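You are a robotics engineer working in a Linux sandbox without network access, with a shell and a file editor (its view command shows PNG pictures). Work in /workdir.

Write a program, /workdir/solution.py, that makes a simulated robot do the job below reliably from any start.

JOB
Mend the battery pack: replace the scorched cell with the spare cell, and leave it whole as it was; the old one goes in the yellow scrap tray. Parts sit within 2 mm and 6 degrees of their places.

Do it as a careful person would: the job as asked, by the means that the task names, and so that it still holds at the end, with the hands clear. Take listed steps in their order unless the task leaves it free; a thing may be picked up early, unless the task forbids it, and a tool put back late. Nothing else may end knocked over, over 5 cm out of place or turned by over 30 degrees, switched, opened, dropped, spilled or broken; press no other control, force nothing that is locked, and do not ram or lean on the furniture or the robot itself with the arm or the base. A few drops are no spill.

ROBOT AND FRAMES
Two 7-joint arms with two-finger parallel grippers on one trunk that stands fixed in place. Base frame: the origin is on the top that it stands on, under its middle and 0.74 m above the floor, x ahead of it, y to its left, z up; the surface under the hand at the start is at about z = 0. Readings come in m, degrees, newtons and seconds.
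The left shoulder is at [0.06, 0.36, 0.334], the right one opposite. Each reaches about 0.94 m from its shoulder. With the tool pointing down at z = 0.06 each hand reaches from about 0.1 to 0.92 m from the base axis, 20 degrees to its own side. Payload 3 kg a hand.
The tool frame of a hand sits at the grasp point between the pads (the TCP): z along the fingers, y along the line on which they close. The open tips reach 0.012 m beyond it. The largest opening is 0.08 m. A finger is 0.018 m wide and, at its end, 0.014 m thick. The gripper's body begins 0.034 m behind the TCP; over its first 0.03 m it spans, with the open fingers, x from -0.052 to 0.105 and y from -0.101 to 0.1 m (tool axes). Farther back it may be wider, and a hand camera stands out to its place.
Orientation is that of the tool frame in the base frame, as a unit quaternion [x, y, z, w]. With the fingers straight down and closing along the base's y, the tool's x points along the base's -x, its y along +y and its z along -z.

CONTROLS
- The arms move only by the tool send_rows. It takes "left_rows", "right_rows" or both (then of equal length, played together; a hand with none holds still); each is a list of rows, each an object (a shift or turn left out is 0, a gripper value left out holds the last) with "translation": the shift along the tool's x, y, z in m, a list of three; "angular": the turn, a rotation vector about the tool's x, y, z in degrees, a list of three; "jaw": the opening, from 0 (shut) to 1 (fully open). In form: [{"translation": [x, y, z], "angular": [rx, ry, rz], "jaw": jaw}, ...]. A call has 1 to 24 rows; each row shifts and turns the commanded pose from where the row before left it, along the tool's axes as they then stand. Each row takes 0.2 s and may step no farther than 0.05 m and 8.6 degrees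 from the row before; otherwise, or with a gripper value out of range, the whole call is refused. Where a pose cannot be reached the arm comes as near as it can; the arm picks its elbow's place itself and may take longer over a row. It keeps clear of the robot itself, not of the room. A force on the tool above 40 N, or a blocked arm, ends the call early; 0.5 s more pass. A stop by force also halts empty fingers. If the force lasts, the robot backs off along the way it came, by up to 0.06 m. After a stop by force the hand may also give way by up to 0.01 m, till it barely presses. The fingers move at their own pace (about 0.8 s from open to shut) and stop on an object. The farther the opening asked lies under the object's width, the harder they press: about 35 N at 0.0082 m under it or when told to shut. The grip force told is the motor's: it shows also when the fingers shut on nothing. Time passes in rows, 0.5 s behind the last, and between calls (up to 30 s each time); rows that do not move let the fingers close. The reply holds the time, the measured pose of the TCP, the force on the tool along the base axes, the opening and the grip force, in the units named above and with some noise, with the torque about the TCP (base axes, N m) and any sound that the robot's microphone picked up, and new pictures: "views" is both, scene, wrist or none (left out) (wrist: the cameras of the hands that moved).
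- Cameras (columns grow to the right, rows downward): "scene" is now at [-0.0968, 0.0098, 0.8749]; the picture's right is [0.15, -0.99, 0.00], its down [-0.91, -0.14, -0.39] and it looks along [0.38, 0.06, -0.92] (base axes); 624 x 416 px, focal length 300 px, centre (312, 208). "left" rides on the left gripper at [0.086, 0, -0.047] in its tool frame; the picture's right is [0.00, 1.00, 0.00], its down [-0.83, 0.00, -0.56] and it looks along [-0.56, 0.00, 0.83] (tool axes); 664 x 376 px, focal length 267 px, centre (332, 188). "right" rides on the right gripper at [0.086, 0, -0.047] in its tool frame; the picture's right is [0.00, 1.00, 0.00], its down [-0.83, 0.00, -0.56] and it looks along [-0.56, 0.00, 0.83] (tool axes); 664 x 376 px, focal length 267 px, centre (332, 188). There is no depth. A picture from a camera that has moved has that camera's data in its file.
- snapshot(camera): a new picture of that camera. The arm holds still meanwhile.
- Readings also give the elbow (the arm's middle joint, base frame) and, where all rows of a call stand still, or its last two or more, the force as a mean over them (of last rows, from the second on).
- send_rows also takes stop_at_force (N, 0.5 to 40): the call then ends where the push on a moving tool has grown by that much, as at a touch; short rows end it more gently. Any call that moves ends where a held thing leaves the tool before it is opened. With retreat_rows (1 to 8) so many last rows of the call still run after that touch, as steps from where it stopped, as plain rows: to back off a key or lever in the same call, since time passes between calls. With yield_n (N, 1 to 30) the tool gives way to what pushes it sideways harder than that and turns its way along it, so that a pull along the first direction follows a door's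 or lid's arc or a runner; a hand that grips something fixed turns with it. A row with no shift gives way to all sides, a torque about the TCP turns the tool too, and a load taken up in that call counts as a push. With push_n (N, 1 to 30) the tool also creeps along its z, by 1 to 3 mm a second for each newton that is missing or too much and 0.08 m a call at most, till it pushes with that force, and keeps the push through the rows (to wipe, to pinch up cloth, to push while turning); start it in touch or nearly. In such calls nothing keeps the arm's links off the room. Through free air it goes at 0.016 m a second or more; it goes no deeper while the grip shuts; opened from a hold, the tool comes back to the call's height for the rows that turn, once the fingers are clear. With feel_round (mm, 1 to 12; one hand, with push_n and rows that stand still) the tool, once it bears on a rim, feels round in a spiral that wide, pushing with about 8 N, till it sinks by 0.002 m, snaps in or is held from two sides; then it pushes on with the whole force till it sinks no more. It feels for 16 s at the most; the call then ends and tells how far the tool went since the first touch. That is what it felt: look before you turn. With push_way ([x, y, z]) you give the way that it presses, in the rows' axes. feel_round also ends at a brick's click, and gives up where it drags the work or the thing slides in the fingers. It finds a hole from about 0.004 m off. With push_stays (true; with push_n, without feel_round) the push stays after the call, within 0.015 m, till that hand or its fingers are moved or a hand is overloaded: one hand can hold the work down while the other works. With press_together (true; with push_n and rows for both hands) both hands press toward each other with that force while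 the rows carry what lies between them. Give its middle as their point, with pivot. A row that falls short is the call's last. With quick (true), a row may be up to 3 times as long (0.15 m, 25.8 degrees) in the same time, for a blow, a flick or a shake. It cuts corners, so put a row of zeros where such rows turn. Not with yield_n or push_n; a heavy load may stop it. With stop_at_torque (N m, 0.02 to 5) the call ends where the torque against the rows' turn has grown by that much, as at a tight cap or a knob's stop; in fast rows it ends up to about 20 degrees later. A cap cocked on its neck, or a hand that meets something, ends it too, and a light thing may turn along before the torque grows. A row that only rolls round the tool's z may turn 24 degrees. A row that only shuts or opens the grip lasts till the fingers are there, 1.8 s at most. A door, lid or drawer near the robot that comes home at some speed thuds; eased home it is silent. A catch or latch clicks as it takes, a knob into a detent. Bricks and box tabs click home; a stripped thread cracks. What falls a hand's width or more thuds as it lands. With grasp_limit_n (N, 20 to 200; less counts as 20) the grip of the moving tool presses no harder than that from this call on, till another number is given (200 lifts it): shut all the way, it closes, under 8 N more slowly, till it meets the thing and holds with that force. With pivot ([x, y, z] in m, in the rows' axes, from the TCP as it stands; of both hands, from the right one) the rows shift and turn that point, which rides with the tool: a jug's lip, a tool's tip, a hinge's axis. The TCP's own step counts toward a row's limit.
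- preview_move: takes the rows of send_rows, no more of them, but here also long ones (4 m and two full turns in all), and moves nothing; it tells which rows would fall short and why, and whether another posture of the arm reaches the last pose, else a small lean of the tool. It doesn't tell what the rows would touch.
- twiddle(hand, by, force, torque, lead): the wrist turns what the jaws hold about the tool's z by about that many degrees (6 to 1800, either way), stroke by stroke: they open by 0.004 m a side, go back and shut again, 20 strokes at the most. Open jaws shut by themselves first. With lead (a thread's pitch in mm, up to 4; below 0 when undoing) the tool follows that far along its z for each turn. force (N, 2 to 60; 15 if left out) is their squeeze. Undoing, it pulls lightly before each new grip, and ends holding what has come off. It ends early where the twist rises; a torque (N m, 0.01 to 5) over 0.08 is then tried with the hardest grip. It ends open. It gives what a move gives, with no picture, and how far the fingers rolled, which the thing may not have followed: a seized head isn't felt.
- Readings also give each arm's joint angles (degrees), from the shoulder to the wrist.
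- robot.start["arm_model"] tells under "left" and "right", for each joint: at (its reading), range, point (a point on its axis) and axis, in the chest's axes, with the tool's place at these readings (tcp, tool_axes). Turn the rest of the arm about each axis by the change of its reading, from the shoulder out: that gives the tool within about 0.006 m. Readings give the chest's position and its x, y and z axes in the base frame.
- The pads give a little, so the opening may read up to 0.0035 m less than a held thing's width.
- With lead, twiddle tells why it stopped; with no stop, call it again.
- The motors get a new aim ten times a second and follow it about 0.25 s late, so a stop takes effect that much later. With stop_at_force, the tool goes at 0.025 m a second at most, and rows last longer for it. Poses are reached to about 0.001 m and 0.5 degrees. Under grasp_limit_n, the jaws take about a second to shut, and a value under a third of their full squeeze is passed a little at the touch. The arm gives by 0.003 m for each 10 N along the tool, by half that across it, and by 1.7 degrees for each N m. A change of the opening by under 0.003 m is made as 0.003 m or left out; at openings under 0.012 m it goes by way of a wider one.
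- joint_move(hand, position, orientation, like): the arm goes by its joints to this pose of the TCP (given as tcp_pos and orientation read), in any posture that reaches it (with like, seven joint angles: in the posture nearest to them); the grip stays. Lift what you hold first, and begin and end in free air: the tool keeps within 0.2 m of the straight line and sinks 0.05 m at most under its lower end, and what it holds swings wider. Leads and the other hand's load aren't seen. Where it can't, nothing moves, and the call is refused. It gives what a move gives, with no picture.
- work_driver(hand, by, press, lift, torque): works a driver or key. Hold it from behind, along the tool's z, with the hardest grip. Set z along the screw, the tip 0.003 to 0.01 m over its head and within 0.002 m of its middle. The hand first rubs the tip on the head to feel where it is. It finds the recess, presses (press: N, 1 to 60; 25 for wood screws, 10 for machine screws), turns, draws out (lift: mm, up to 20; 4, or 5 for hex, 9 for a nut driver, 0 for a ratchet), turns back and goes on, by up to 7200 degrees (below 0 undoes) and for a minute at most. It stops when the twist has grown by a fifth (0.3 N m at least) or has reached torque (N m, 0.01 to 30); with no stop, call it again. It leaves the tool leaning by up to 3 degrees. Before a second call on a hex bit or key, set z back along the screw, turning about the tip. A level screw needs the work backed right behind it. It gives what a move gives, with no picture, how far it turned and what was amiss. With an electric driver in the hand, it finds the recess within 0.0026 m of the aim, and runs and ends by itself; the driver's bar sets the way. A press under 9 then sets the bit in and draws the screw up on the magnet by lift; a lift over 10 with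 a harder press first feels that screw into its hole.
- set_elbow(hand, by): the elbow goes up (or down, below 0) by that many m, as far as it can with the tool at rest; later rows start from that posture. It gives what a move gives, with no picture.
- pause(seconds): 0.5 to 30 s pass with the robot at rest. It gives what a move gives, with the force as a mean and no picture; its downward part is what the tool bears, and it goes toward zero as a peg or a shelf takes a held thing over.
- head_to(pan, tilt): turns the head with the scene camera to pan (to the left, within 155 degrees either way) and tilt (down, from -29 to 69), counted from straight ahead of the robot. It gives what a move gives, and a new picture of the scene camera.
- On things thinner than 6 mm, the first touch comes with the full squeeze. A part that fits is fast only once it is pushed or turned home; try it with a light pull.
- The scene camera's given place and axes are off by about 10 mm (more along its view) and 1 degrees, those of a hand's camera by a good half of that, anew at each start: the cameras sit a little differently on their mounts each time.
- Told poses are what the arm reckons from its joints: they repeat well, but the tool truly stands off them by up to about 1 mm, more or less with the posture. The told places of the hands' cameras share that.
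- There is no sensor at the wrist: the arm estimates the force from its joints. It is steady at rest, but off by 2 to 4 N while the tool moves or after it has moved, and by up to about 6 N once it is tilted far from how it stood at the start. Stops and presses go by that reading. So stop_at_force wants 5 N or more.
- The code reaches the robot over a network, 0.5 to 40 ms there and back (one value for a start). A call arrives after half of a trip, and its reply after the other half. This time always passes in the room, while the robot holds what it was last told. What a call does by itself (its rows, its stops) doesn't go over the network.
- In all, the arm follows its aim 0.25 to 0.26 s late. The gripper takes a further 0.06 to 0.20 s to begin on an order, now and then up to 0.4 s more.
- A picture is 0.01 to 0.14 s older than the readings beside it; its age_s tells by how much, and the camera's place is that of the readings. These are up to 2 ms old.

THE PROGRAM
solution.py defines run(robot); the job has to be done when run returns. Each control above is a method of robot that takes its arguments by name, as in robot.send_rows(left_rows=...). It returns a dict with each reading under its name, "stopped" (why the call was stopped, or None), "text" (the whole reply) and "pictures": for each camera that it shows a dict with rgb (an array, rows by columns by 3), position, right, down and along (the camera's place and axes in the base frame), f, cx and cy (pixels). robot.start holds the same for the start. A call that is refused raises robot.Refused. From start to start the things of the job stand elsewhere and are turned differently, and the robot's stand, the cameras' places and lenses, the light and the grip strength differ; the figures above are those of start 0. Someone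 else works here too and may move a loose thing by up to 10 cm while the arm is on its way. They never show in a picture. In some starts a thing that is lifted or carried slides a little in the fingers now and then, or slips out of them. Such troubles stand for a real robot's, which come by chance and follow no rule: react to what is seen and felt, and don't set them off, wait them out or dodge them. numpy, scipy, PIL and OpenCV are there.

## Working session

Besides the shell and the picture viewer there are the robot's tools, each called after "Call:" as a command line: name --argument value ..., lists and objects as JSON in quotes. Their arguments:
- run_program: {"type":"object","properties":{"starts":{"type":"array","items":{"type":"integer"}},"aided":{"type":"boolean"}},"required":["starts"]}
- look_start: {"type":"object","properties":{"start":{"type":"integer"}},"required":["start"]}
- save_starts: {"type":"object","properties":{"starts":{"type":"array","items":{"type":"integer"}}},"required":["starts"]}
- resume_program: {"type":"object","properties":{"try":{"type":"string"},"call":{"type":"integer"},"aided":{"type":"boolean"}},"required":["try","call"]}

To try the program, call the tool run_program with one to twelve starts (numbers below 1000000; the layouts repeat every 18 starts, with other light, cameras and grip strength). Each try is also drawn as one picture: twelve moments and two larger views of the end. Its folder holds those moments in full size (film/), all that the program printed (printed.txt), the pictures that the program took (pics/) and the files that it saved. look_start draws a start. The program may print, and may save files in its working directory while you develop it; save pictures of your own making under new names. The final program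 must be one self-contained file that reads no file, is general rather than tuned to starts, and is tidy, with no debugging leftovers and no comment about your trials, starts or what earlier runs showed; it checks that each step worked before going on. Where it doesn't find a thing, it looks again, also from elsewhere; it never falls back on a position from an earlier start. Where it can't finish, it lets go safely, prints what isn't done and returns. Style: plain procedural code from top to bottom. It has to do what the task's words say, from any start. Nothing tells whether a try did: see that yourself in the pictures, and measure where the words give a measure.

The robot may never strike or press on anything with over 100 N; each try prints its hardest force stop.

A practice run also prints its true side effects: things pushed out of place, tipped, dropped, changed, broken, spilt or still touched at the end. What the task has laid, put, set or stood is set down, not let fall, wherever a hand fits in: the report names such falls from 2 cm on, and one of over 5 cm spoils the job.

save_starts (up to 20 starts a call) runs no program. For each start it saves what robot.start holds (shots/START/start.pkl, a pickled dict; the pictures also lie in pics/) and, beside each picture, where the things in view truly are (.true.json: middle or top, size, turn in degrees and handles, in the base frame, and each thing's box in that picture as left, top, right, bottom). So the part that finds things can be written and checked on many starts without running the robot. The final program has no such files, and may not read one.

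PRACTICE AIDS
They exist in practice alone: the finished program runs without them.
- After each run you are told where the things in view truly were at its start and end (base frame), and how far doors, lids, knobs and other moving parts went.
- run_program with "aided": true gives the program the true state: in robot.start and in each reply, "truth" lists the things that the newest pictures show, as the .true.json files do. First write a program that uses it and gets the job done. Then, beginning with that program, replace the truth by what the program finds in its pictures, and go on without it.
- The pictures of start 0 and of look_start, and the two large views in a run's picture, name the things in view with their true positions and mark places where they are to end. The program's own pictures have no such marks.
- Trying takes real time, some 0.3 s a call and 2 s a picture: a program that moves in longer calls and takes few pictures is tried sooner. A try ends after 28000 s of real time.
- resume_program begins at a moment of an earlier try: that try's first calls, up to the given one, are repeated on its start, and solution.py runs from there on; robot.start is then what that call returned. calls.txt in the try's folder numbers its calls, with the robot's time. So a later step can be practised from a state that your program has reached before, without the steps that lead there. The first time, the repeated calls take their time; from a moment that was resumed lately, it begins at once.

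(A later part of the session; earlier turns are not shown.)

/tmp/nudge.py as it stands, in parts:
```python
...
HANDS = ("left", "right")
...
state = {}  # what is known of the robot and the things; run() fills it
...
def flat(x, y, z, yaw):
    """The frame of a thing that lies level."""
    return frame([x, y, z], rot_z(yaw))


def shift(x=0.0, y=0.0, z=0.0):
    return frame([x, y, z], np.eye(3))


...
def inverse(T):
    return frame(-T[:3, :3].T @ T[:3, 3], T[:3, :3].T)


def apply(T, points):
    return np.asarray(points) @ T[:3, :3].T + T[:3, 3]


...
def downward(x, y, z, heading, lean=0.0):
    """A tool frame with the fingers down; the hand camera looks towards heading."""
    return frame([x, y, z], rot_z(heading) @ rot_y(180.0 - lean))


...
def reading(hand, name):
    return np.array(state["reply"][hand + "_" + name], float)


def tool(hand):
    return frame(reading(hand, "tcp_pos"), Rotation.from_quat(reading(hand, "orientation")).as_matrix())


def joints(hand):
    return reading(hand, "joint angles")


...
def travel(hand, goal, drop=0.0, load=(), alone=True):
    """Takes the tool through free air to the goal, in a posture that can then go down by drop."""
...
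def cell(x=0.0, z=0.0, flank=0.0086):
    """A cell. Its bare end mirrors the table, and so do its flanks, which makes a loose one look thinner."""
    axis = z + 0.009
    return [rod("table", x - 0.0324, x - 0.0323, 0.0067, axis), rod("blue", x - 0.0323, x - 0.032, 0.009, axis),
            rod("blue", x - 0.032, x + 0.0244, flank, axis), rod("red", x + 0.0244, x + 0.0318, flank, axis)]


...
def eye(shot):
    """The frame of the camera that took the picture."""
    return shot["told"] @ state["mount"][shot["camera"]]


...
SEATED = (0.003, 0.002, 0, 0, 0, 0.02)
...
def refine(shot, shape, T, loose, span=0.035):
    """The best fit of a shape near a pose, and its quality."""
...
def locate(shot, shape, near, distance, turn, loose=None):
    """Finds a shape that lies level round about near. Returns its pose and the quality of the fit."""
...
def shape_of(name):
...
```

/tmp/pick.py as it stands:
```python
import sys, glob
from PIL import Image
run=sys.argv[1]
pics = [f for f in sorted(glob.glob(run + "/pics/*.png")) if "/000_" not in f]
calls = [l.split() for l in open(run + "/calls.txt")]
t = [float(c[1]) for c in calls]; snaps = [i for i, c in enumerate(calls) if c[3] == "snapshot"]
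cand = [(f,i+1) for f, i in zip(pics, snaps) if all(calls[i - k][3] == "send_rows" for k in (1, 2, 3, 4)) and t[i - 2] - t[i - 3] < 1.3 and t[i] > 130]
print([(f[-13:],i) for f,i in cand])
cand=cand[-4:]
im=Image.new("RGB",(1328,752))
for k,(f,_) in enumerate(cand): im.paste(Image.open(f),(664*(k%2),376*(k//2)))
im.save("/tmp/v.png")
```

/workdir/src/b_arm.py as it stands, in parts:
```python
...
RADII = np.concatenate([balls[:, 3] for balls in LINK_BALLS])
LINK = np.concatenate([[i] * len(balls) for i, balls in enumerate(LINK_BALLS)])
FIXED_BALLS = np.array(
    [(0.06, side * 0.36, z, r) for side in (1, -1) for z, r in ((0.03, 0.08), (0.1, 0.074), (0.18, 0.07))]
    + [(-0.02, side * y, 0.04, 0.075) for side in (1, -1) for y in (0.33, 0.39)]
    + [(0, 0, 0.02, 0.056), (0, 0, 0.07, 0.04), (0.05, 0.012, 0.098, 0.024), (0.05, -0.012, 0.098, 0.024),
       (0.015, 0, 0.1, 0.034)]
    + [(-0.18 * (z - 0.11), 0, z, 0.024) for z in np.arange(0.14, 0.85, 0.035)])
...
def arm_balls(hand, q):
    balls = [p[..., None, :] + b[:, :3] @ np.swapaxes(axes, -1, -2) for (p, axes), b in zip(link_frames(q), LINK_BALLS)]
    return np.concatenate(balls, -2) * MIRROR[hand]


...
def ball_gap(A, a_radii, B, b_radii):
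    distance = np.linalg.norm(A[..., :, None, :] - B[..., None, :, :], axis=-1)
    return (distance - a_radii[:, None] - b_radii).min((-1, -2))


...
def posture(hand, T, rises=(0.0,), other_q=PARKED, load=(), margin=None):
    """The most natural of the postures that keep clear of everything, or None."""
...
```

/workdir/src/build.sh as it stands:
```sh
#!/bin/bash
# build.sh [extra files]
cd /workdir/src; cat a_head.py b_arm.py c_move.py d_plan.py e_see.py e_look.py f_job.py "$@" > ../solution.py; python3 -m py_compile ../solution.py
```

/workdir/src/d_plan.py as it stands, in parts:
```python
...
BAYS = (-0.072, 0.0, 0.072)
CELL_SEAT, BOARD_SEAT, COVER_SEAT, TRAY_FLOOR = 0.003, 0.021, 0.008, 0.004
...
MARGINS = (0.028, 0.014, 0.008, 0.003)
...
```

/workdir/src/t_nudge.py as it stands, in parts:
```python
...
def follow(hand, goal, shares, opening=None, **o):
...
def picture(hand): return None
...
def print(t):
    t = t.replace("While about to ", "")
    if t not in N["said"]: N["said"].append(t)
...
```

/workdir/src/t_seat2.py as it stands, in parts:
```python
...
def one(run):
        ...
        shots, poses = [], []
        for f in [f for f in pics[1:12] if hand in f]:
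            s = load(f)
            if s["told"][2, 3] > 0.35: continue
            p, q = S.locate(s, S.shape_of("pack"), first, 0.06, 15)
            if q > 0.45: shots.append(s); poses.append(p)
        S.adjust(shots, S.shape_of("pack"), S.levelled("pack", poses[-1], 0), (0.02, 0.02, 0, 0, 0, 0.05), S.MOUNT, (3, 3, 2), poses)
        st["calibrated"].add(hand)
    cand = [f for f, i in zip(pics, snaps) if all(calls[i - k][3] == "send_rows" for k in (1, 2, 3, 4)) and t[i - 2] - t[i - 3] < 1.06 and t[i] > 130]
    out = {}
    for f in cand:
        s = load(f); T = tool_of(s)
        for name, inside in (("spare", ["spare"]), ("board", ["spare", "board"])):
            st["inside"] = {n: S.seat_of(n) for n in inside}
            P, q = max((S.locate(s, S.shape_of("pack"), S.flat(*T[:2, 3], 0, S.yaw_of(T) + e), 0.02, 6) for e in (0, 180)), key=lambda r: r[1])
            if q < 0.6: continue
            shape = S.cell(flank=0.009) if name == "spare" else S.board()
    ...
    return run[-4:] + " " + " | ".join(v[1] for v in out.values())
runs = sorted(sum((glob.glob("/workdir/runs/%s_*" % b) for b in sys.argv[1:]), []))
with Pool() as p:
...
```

View /tmp/v.png

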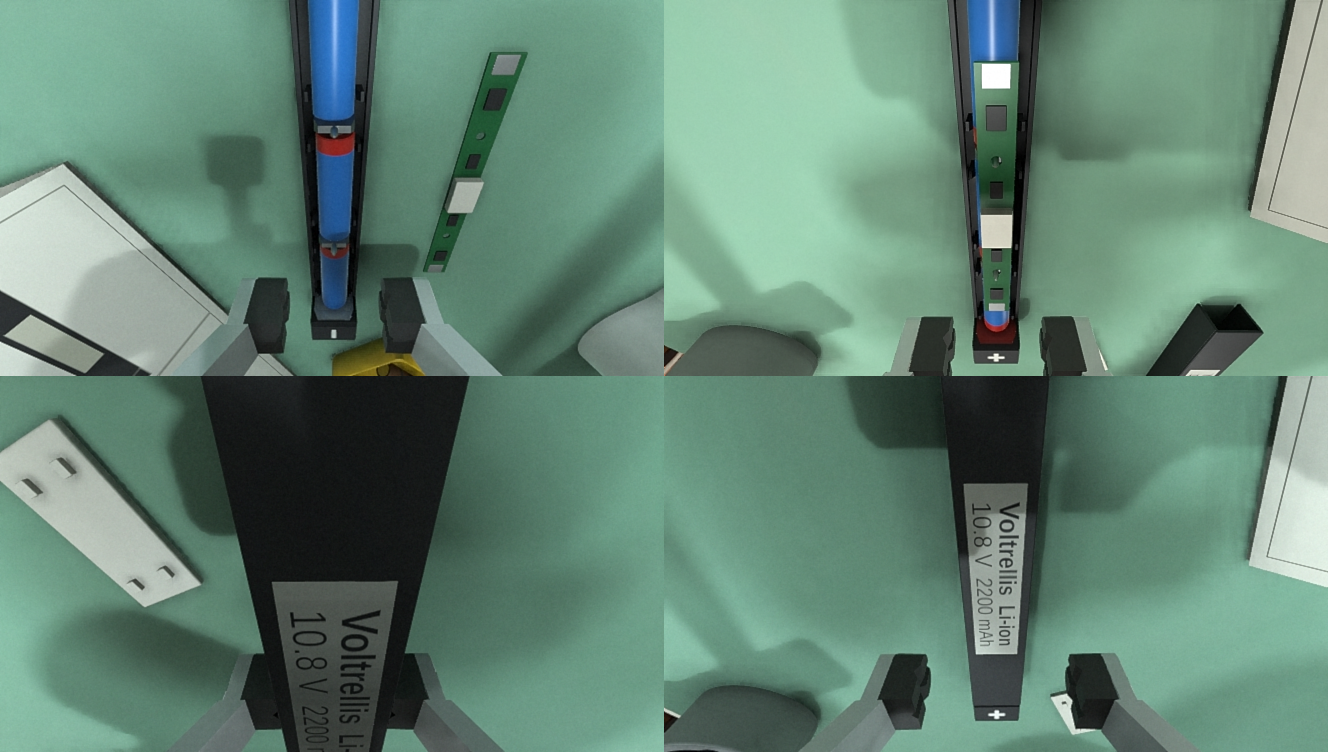

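Call:
run_program --starts '[1017,1053]' --aided true

```text
start 1017: the program ran to its end; ended at 353 s after 217 calls; force stops 1, the hardest at 40 N; side effects: none; picture: runs/056_start1017/film.png
truly, at the start (base frame, m): battery pack shell middle [0.343, 0.071, 0.016], turned -102.0 degrees; spare cell middle [0.195, -0.075, 0.009], turned 122.0 degrees; pack cover middle [0.343, 0.071, 0.02], turned -102.0 degrees; scrap top [0.287, 0.31, 0.004], turned -87.0 degrees; leaflet middle [0.522, 0.1, 0.133], turned -94.0 degrees; yellow scrap tray middle [0.287, 0.31, 0.013], turned -87.0 degrees
truly, at the end (base frame, m): battery pack shell middle [0.318, 0.076, 0.016], turned -102.0 degrees; lithium cell middle [0.333, 0.147, 0.012], turned -102.0 degrees; spare cell middle [0.319, 0.077, 0.012], turned -102.0 degrees; lithium cell middle [0.303, 0.006, 0.012], turned -102.0 degrees; protection board middle [0.319, 0.076, 0.025], turned -102.0 degrees; pack cover middle [0.318, 0.076, 0.02], turned -102.0 degrees; scorched cell middle [0.28, 0.291, 0.013], turned -88.0 degrees; scrap top [0.287, 0.31, 0.004], turned -87.0 degrees
346 The pack is mended.

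start 1053: the program ran to its end; ended at 367 s after 231 calls; force stops 1, the hardest at 40 N; side effects: none; picture: runs/056_start1053/film.png
truly, at the start (base frame, m): battery pack shell middle [0.343, 0.071, 0.016], turned -102.0 degrees; spare cell middle [0.195, -0.075, 0.009], turned 122.0 degrees; pack cover middle [0.343, 0.071, 0.02], turned -102.0 degrees; scrap top [0.287, 0.31, 0.004], turned -87.0 degrees; leaflet middle [0.522, 0.1, 0.133], turned -94.0 degrees; yellow scrap tray middle [0.287, 0.31, 0.013], turned -87.0 degrees; spare cell rest middle [0.278, -0.165, 0.003], turned -90.0 degrees
truly, at the end (base frame, m): battery pack shell middle [0.319, 0.078, 0.016], turned -102.0 degrees; pack cover middle [0.319, 0.078, 0.02], turned -101.0 degrees; scorched cell middle [0.287, 0.287, 0.013], turned -88.0 degrees; scrap top [0.287, 0.31, 0.004], turned -87.0 degrees
264 RETRY board | 287 cover moved | 287 cover has moved. | 362 The pack is mended.
```

```bash
cd /workdir/runs; for s in 1017 1053; do grep -n -B5 -A6 "stopped" 056_start$s/log.txt | grep -v "^--" | awk 'BEGIN{p=0} {a[NR]=$0} END{for(i=1;i<=NR;i++) if (a[i] ~ /40|force on the tool/ && a[i] ~ /stopped/ && a[i] !~ /touch/) {for(j=i-5;j<=i+5;j++) print substr(a[j],1,230); print "--"}}'; done; tail -n +42 /tmp/seat.txt
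```

```text
25-[  96.4] take_hold right pack (0.1214 0.0000 0.0220 -180.0) -> None 0.0338 37.7 N at (0.2670 -0.0395 0.0216 98.4)
26-[ 101.4] see #18 left hover : pack s0.36 r0.87 (0.2487 0.0807 0.0000 -81.6) d [-0.0 -1.2 0.0 | 0.0 0.0 0.1] err [-0.7 -0.2 -0.5 | 0.0 0.0 0.4] tilt 0  
27-[ 102.7] see #19 left take_hold : pack s0.38 r0.51 r0.98 (0.2491 0.0806 0.0000 -81.7) d [0.1 0.4 0.0 | 0.0 0.0 -0.1] err [-0.7 -0.8 -0.5 | 0.0 0.0 0.3] tilt 0  
28-[ 106.5] feel left (0.2522 0.0588 0.0250 -81.7) 8.0000 0.0030 -> 0.0000 [-0.6 -0.4 -0.7]
29-[ 107.6] take_hold left pack (0.0220 0.0000 0.0250 0.0) 0.0650 -> None 0.0335 38.1 N at (0.2523 0.0584 0.0240 -81.7)
30:[ 108.7]    >> send_rows stopped in row 3 (right hand): the force on the tool passed its limit at 40 N (the readings are from after the stop)
31-[ 111.4]    >> send_rows heard: pop
32-[ 121.2] held #20 left lift : cover r0.82 d [0.1 0.1 0.1 | -0.0 0.1 -0.1] err [0.1 -0.2 -0.7 | -0.0 0.1 0.3] tilt 0  
33-[ 121.2] put_aside left
34-[ 121.2] set_down left cover (0.3700 -0.2800 0.0000 -81.7)
35-[ 127.6] held #21 left carry_and_look : cover r0.81 d [0.0 -0.0 0.0 | -0.0 0.0 0.0] err [0.0 -0.6 -0.6 | 0.1 -0.0 0.3] tilt 0  
--
25-[  99.9] take_hold right pack (0.1214 0.0000 0.0220 -180.0) -> None 0.0338 37.2 N at (0.2666 -0.0406 0.0219 98.3)
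26-[ 105.1] see #18 left hover : pack s0.38 r0.52 r0.95 (0.2499 0.0787 0.0000 -81.6) d [1.8 0.2 0.0 | 0.0 0.0 0.1] err [1.5 0.7 -0.5 | 0.0 0.0 0.4] tilt 0  
27-[ 106.5] see #19 left take_hold : pack s0.37 r0.98 (0.2497 0.0785 0.0000 -81.6) d [0.1 -0.3 0.0 | 0.0 0.0 0.0] err [1.5 0.5 -0.5 | 0.0 0.0 0.4] tilt 0  
28-[ 110.2] feel left (0.2529 0.0568 0.0250 -81.6) 8.0000 0.0030 -> 0.0000 [ 0.5 -1.5 -0.3]
29-[ 111.8] take_hold left pack (0.0220 0.0000 0.0250 0.0) 0.0650 -> None 0.0336 36.9 N at (0.2529 0.0573 0.0241 -81.6)
30:[ 113.2]    >> send_rows stopped in row 3 (right hand): the force on the tool passed its limit at 40 N (the readings are from after the stop)
31-[ 116.6]    >> send_rows heard: pop
32-[ 127.3] held #20 left lift : cover r0.67 d [0.1 0.8 0.2 | -0.0 0.1 -0.1] err [1.9 0.7 -0.8 | 0.1 0.1 0.4] tilt 0  
33-[ 127.3] put_aside left
34-[ 127.3] set_down left cover (0.3700 -0.2800 0.0000 -81.6)
35-[ 134.2] held #21 left carry_and_look : cover r0.65 d [-0.1 0.2 -0.3 | 0.0 -0.1 0.1] err [2.2 0.5 -0.4 | -0.1 0.1 0.4] tilt 0  
--
1018 spare 0.3 mm 0.4° q0.75 red ok | board 0.2 mm 0.1° q0.85
1017 spare 0.8 mm 0.1° q0.78 red ok | board 0.3 mm 0.0° q0.82
1016 board 0.2 mm 0.0° q0.81
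1015 spare 0.7 mm 0.0° q0.71 red ok | board 0.2 mm 0.1° q0.79
1014 spare 0.5 mm 0.1° q0.71 red ok | board 0.2 mm 0.1° q0.85
1013 spare 0.4 mm 0.1° q0.77 red ok | board 5.0 mm 0.1° q0.16
1012 spare 0.4 mm 0.3° q0.76 red ok | board 0.1 mm 0.1° q0.81
```

```bash
cd /workdir/src; cat > x_press.py <<'EOF'


def run(robot):
    state.clear()
    state.update({"robot": robot, "reply": robot.start, "latched": True, "calibrated": set()})
    state["aim"] = {hand: tool(hand) for hand in HANDS}
    print(joints("right"), joints("left"), ball_gap(arm_balls("right", joints("right")), RADII, arm_balls("left", joints("left")), RADII))
    for k in range(7):
        ok = follow("right", shift(z=-0.001) @ state["aim"]["right"], [1])
        print(k + 1, ok, reading("right", "tcp_pos")[2], reading("right", "force"), reading("right", "ft_torque"), reading("left", "force"))
        if not ok:
            break
EOF
./build.sh x_press.py; grep -l "passed its limit" ../runs/*/log.txt | wc -l; ls ../runs/*/log.txt | wc -l; grep -B1 -h "passed its limit" ../runs/0[34]*/log.txt | grep -v "^--" | cut -c1-130 | tail -12
```

```text
3
72
[ 591.6] feel left (0.3093 0.0386 0.0132 -52.9) 8.0000 0.0030 -> 0.0000 [-0.2  0.1  0.7]
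[ 592.4]    >> send_rows stopped in row 1 (left hand): the force on the tool passed its limit at 40 N (the readings are from after
```

Call:
resume_program --try "046_start1017" --call 67

```text
start 1017: the program ran to its end; ended at 113 s after 3 calls; force stops 1, the hardest at 40 N; side effects: pk shell is still touched; pk cover is still touched; picture: runs/057_start1017/film.png
truly, at the start (base frame, m): battery pack shell middle [0.343, 0.071, 0.016], turned -102.0 degrees; spare cell middle [0.195, -0.075, 0.009], turned 122.0 degrees; pack cover middle [0.343, 0.071, 0.02], turned -102.0 degrees; scrap top [0.287, 0.31, 0.004], turned -87.0 degrees; leaflet middle [0.522, 0.1, 0.133], turned -94.0 degrees; yellow scrap tray middle [0.287, 0.31, 0.013], turned -87.0 degrees
truly, at the end (base frame, m): battery pack shell middle [0.249, 0.079, 0.016], turned -81.0 degrees; spare cell middle [0.195, -0.075, 0.009], turned 122.0 degrees; pack cover middle [0.249, 0.079, 0.02], turned -81.0 degrees; scrap top [0.287, 0.31, 0.004], turned -87.0 degrees; spare cell rest middle [0.278, -0.165, 0.003], turned -90.0 degrees; yellow scrap tray middle [0.287, 0.31, 0.013], turned -87.0 degrees; leaflet middle [0.522, 0.1, 0.133], turned -94.0 degrees
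[ 17.2  27.7  41.9 157.6  42.3 -12.4 -87.2] [ 41.5  20.1  12.2 164.6  -2.5 -13.1 -25.8] 0.01623461204146945
1 True 0.0225 [ 1.6 -3.7 -1.1] [-0.17  0.26 -0.19] [-2.8  0.8  5.5]
2 True 0.0223 [-0.1 -1.3  2.9] [-0.18  0.43 -0.01] [-1.6 -2.4 -0.4]
3 False 0.0221 [0.5 0.5 5.8] [0.43 0.49 0.13] [0.6 4.2 2.7]
```

```bash
cd /workdir/src; ./build.sh; md5sum ../solution.py
```

```text
ec310c3172e1edab0290058a33bbad33  ../solution.py
```

```bash
cd /workdir/src; cat > x_press.py <<'EOF'


def run(robot):
    state.clear()
    state.update({"robot": robot, "reply": robot.start, "latched": True, "calibrated": set()})
    state["aim"] = {hand: tool(hand) for hand in HANDS}
    def gaps():
        R, L = arm_balls("right", joints("right")), arm_balls("left", joints("left"))
        d = np.linalg.norm(R[:, None] - L, axis=-1) - RADII[:, None] - RADII
        i, j = np.unravel_index(d.argmin(), d.shape)
        f = np.linalg.norm(R[:, None] - FIXED_BALLS[:, :3], axis=-1) - RADII[:, None] - FIXED_BALLS[:, 3]
        f[LINK < 2] = 1
        a, b = np.unravel_index(f.argmin(), f.shape)
        return "arms %.3f (links %d %d) fixed %.3f (link %d, ball %d)" % (d.min(), LINK[i], LINK[j], f.min(), LINK[a], b)
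    print(gaps())
    for k in range(8):
        ok = follow("right", shift(z=-0.001) @ state["aim"]["right"], [1])
        print(k + 1, ok, state["reply"]["time_s"], reading("right", "tcp_pos"), reading("right", "force"), joints("right"), gaps())
        if not ok:
            print([l for l in state["reply"]["text"].split("\n") if not l.startswith(("left_", "right_", "chest", "head"))])
EOF
./build.sh x_press.py
```

```text
(no output)
```

Call:
resume_program --try "046_start1017" --call 67

```text
start 1017: the program ran to its end; ended at 116 s after 8 calls; force stops 2, the hardest at 40 N; side effects: pk shell is still touched; pk cover is still touched; picture: runs/058_start1017/film.png
truly, at the start (base frame, m): battery pack shell middle [0.343, 0.071, 0.016], turned -102.0 degrees; spare cell middle [0.195, -0.075, 0.009], turned 122.0 degrees; pack cover middle [0.343, 0.071, 0.02], turned -102.0 degrees; scrap top [0.287, 0.31, 0.004], turned -87.0 degrees; leaflet middle [0.522, 0.1, 0.133], turned -94.0 degrees; yellow scrap tray middle [0.287, 0.31, 0.013], turned -87.0 degrees
truly, at the end (base frame, m): battery pack shell middle [0.249, 0.08, 0.016], turned -81.0 degrees; spare cell middle [0.195, -0.075, 0.009], turned 122.0 degrees; pack cover middle [0.249, 0.08, 0.02], turned -81.0 degrees; scrap top [0.287, 0.31, 0.004], turned -87.0 degrees; spare cell rest middle [0.278, -0.165, 0.003], turned -90.0 degrees; yellow scrap tray middle [0.287, 0.31, 0.013], turned -87.0 degrees; leaflet middle [0.522, 0.1, 0.133], turned -94.0 degrees
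arms 0.016 (links 5 5) fixed 0.097 (link 5, ball 13)
1 True 111.5 [ 0.2677 -0.0401  0.0222] [-2.7 -2.2  8.5] [ 16.7  27.8  42.2 157.6  42.1 -12.6 -87.2] arms 0.016 (links 5 5) fixed 0.098 (link 5, ball 13)
2 True 112.2 [ 0.2677 -0.0405  0.0223] [ 4.9 -1.1  0.3] [ 16.7  27.8  42.2 157.7  42.1 -12.6 -87.2] arms 0.016 (links 5 5) fixed 0.098 (link 5, ball 13)
3 False 112.7 [ 0.2675 -0.0396  0.0223] [2.2 0.4 0.2] [ 15.5  28.2  43.1 157.8  41.6 -13.  -87.2] arms 0.017 (links 5 5) fixed 0.098 (link 5, ball 13)
['time_s: 112.7', "right joints allow a turn about the tool's z of: [50.0, -230.0]", 'stops so far: 1, the hardest at 40 N', 'stopped in row 1 (right hand): the force on the tool passed its limit at 40 N (the readings are from after the stop); the commanded pose is now the measured one']
4 True 113.5 [ 0.2679 -0.0391  0.0221] [-1.8  0.6 15.8] [ 15.4  28.4  43.1 157.7  41.3 -13.  -87.3] arms 0.017 (links 5 5) fixed 0.098 (link 5, ball 13)
5 True 114.2 [ 0.2682 -0.0396  0.0222] [ 0.1 -1.2  2.8] [ 15.5  28.3  43.  157.7  41.3 -12.9 -87.3] arms 0.017 (links 5 5) fixed 0.098 (link 5, ball 13)
6 True 114.9 [ 0.2679 -0.0396  0.0217] [0.1 0.5 1.8] [ 15.2  28.4  43.1 157.8  41.3 -13.  -87.2] arms 0.018 (links 5 5) fixed 0.099 (link 5, ball 13)
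7 False 115.5 [ 0.2682 -0.0398  0.0214] [-1.2 -6.  11.4] [ 15.4  28.4  42.9 157.7  41.2 -12.9 -87.3] arms 0.017 (links 5 5) fixed 0.099 (link 5, ball 13)
['time_s: 115.5', "right joints allow a turn about the tool's z of: [50.0, -240.0]", 'stops so far: 2, the hardest at 40 N', 'stopped in row 1 (right hand): the force on the tool passed its limit at 40 N (the readings are from after the stop); the commanded pose is now the measured one']
8 True 116.3 [ 0.268  -0.0393  0.0215] [-0.5 -1.   3.2] [ 15.1  28.6  43.2 157.7  41.1 -13.1 -87.2] arms 0.017 (links 5 5) fixed 0.098 (link 5, ball 13)
```

```bash
cd /workdir/src; ./build.sh; md5sum ../solution.py
```

```text
ec310c3172e1edab0290058a33bbad33  ../solution.py
```

```bash
cd /workdir/src; sed -i 's/t\[i - 2\] - t\[i - 3\] < 1.06/t[i - 2] - t[i - 3] < 1.6/; s#glob.glob("/workdir/runs/%s_\*" % b)#[r for r in glob.glob("/workdir/runs/*_start%s" % b) if r.split("/")[-1][:3] in ("046", "047", "050", "051")]#' t_seat2.py; time timeout 570 python3 t_seat2.py 1057 1054 1053 1052 1051 1049 1048 1035 1032 1026 1023 1022 1021 1016 1013
python3 - <<'EOF'
from PIL import Image, ImageDraw
import glob
im=Image.new("RGB",(1560,624))
for k,s in enumerate(range(1050,1060)):
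    f=Image.open(glob.glob("/workdir/runs/051_start%d/film.png"%s)[0]).crop((20,600,620,1000)).resize((390,260) )
    t=Image.open(sorted(glob.glob("/workdir/runs/051_start%d/film/*.png"%s))[-1]).convert("RGB").resize((390,208))
    ImageDraw.Draw(t).text((4,4),str(s),fill=(255,255,0))
    im.paste(t,(390*(k%4),208*(k//4)))
im.save("/tmp/v.png")
EOF
```

```text
1057 spare 0.5 mm 0.0° q0.73 red ok | board 0.2 mm 0.1° q0.84
1054 spare 0.6 mm 0.0° q0.74 red ok | board 0.2 mm 0.2° q0.80
1053 spare 0.9 mm 0.2° q0.79 red ok | board 0.1 mm 0.1° q0.83
1052 spare 1.5 mm 0.1° q0.65 red [1.  0.  0.1] | board 0.3 mm 0.1° q0.82
1051 spare 0.7 mm 0.1° q0.81 red ok | board 0.2 mm 0.1° q0.86
1049 spare 0.5 mm 0.0° q0.77 red ok | board 0.1 mm 0.0° q0.79
1048 spare 0.9 mm 0.0° q0.79 red ok | board 0.1 mm 0.1° q0.82
1035 spare 0.4 mm 0.0° q0.76 red ok | board 0.3 mm 0.1° q0.77
1032 spare 0.4 mm 0.0° q0.79 red ok | board 0.1 mm 0.1° q0.86
1026 spare 0.9 mm 0.0° q0.71 red ok | board 0.1 mm 0.0° q0.76
1023 spare 1.1 mm 0.1° q0.70 red ok | board 0.1 mm 0.5° q0.75
1022 spare 0.8 mm 0.1° q0.75 red ok | board 0.1 mm 0.1° q0.79
1021 spare 0.6 mm 0.0° q0.71 red ok | board 0.1 mm 0.0° q0.81
1016 spare 0.2 mm 0.0° q0.69 red ok | board 0.2 mm 0.0° q0.81
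1013 spare 0.4 mm 0.1° q0.77 red ok | board 0.1 mm 0.1° q0.83
real	5m17.564s
user	10m4.156s
sys	0m1.671s
```

View /tmp/v.png

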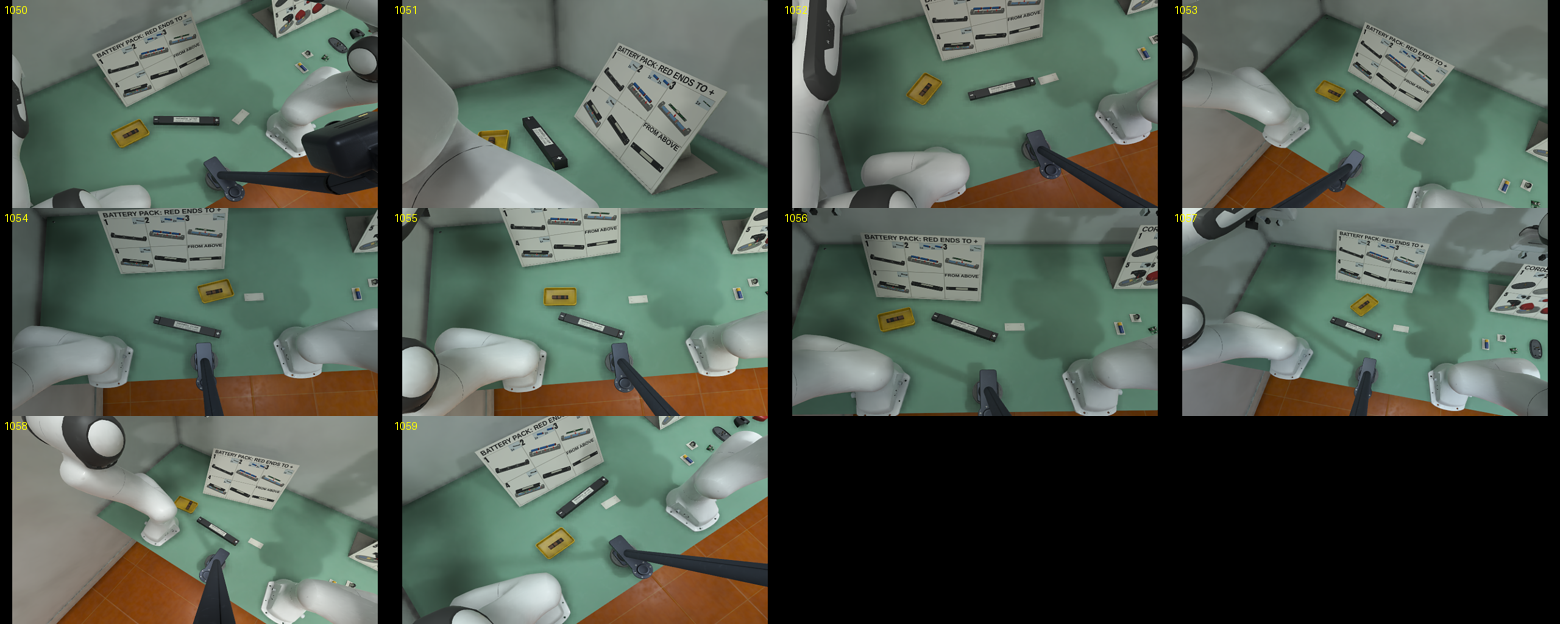

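```bash
cd /workdir/src; python3 /tmp/pick.py ../runs/051_start1052; cat > x_seat.py <<'EOF'


def run(robot):
    state.clear()
    state.update({"robot": robot, "reply": robot.start, "chance": np.random.default_rng(0),
                  "mount": {hand: np.eye(4) for hand in HANDS}, "calibrated": set(),
                  "margin": MARGINS[1], "any grip": False, "failed": [], "at": {}, "held": {},
                  "inside": {"spare": shift(0, 0, CELL_SEAT)}, "bay": 0.0, "astray": set(), "latched": False})
    state["aim"] = {hand: tool(hand) for hand in HANDS}
    truth = {t["name"]: t for t in robot.start["truth"]}
    P = truth["battery pack shell"]
    T = flat(*P["centre"][:2], 0, P["yaw"])
    print("truth", (apply(inverse(T), truth["spare cell"]["centre"]) * 1000).round(1))
    state["leaflet"] = flat(0.42, 0.1, 0, -90)
    for heading in (90, 270, 0, 180):
        views = [(hand, T @ downward(0, 0, z, heading) @ shift(x=back)) for z in (0.07, 0.1) for back in (-0.02, 0, -0.05) for hand in HANDS]
        hand, view = next((v for v in views if posture(*v) is not None), (None, None))
        if hand is None:
            continue
        travel(hand, view)
        shot = picture(hand)
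        pack, q = locate(shot, shape_of("pack"), T, 0.02, 5)
        out = []
        for bay in BAYS:
            c, k = refine(dict(shot, ground="black"), cell(flank=0.009), pack @ shift(bay, 0, CELL_SEAT), SEATED, 0.004)
            out.append("%.2f (%.2f)" % ((inverse(pack) @ c)[0, 3] * 1000 - bay * 1000, k))
        print(heading, hand, round(q, 2), out)
EOF
./build.sh x_seat.py
```

```text
[('127_right.png', 104), ('162_right.png', 135), ('181_right.png', 152), ('212_right.png', 180)]
```

Call:
resume_program --try "051_start1052" --call 135 --aided true

```text
start 1052: the program ran to its end; ended at 239 s after 12 calls; force stops 0; side effects: none; picture: runs/059_start1052/film.png
truly, at the start (base frame, m): battery pack shell middle [0.292, 0.027, 0.016], turned -93.0 degrees; spare cell middle [0.142, 0.034, 0.009], turned 176.0 degrees; pack cover middle [0.292, 0.027, 0.02], turned -93.0 degrees; scrap top [0.386, 0.305, 0.004], turned -52.0 degrees; leaflet middle [0.582, -0.013, 0.133], turned -92.0 degrees; yellow scrap tray middle [0.386, 0.305, 0.013], turned -52.0 degrees
truly, at the end (base frame, m): battery pack shell middle [0.29, 0.028, 0.016], turned -93.0 degrees; lithium cell middle [0.294, 0.1, 0.012], turned -93.0 degrees; spare cell middle [0.29, 0.029, 0.012], turned -93.0 degrees; lithium cell middle [0.285, -0.044, 0.012], turned -93.0 degrees; protection board middle [0.23, 0.099, 0.004], turned -94.0 degrees; pack cover middle [0.371, 0.039, 0.012], turned -93.0 degrees; spare cell rest middle [0.278, -0.165, 0.003], turned -90.0 degrees; yellow scrap tray middle [0.386, 0.305, 0.013], turned -52.0 degrees; leaflet middle [0.582, -0.013, 0.133], turned -92.0 degrees
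truth [-1.  -0.1 12. ]
90 left 0.66 ['0.21 (0.74)', '-0.93 (0.66)', '-0.21 (0.61)']
270 left 0.7 ['0.50 (0.59)', '-0.21 (0.80)', '0.04 (0.76)']
0 left 0.82 ['0.01 (0.89)', '-1.23 (0.76)', '-0.19 (0.63)']
180 left 0.77 ['-0.25 (0.48)', '-1.44 (0.64)', '-0.00 (0.95)']
```

Call:
resume_program --try "046_start1020" --call 163 --aided true

```text
start 1020: the program ran to its end; ended at 281 s after 8 calls; force stops 0; side effects: none; picture: runs/060_start1020/film.png
truly, at the start (base frame, m): battery pack shell middle [0.277, 0.078, 0.016], turned -113.0 degrees; spare cell middle [0.207, -0.212, 0.009], turned -153.0 degrees; pack cover middle [0.277, 0.078, 0.02], turned -113.0 degrees; scrap top [0.312, 0.337, 0.004], turned -73.0 degrees; leaflet middle [0.515, 0.217, 0.133], turned -94.0 degrees; yellow scrap tray middle [0.312, 0.337, 0.013], turned -73.0 degrees; spare cell rest middle [0.278, -0.115, 0.003], turned -90.0 degrees
truly, at the end (base frame, m): battery pack shell middle [0.276, 0.079, 0.016], turned -113.0 degrees; lithium cell middle [0.304, 0.146, 0.012], turned -113.0 degrees; spare cell middle [0.276, 0.081, 0.012], turned -113.0 degrees; lithium cell middle [0.248, 0.013, 0.012], turned -113.0 degrees; protection board middle [0.212, 0.12, 0.004], turned -113.0 degrees; pack cover middle [0.352, -0.18, 0.012], turned -114.0 degrees; scorched cell middle [0.31, 0.34, 0.013], turned 107.0 degrees; scrap top [0.312, 0.337, 0.004], turned -73.0 degrees; spare cell rest middle [0.278, -0.115, 0.003], turned -90.0 degrees; yellow scrap tray middle [0.312, 0.337, 0.013], turned -73.0 degrees; leaflet middle [0.515, 0.217, 0.133], turned -94.0 degrees
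truth [-1.8 -0.8 12. ]
90 left 0.72 ['0.06 (0.69)', '-0.28 (0.68)', '-0.01 (0.56)']
270 left 0.63 ['-0.04 (0.61)', '-0.90 (0.82)', '-0.21 (0.75)']
0 left 0.77 ['0.00 (0.83)', '-1.05 (0.80)', '-0.33 (0.62)']
180 left 0.72 ['0.31 (0.69)', '-0.54 (0.64)', '0.04 (0.92)']
```

```bash
cd /workdir/src; ./build.sh; md5sum ../solution.py
```

```text
ec310c3172e1edab0290058a33bbad33  ../solution.py
```

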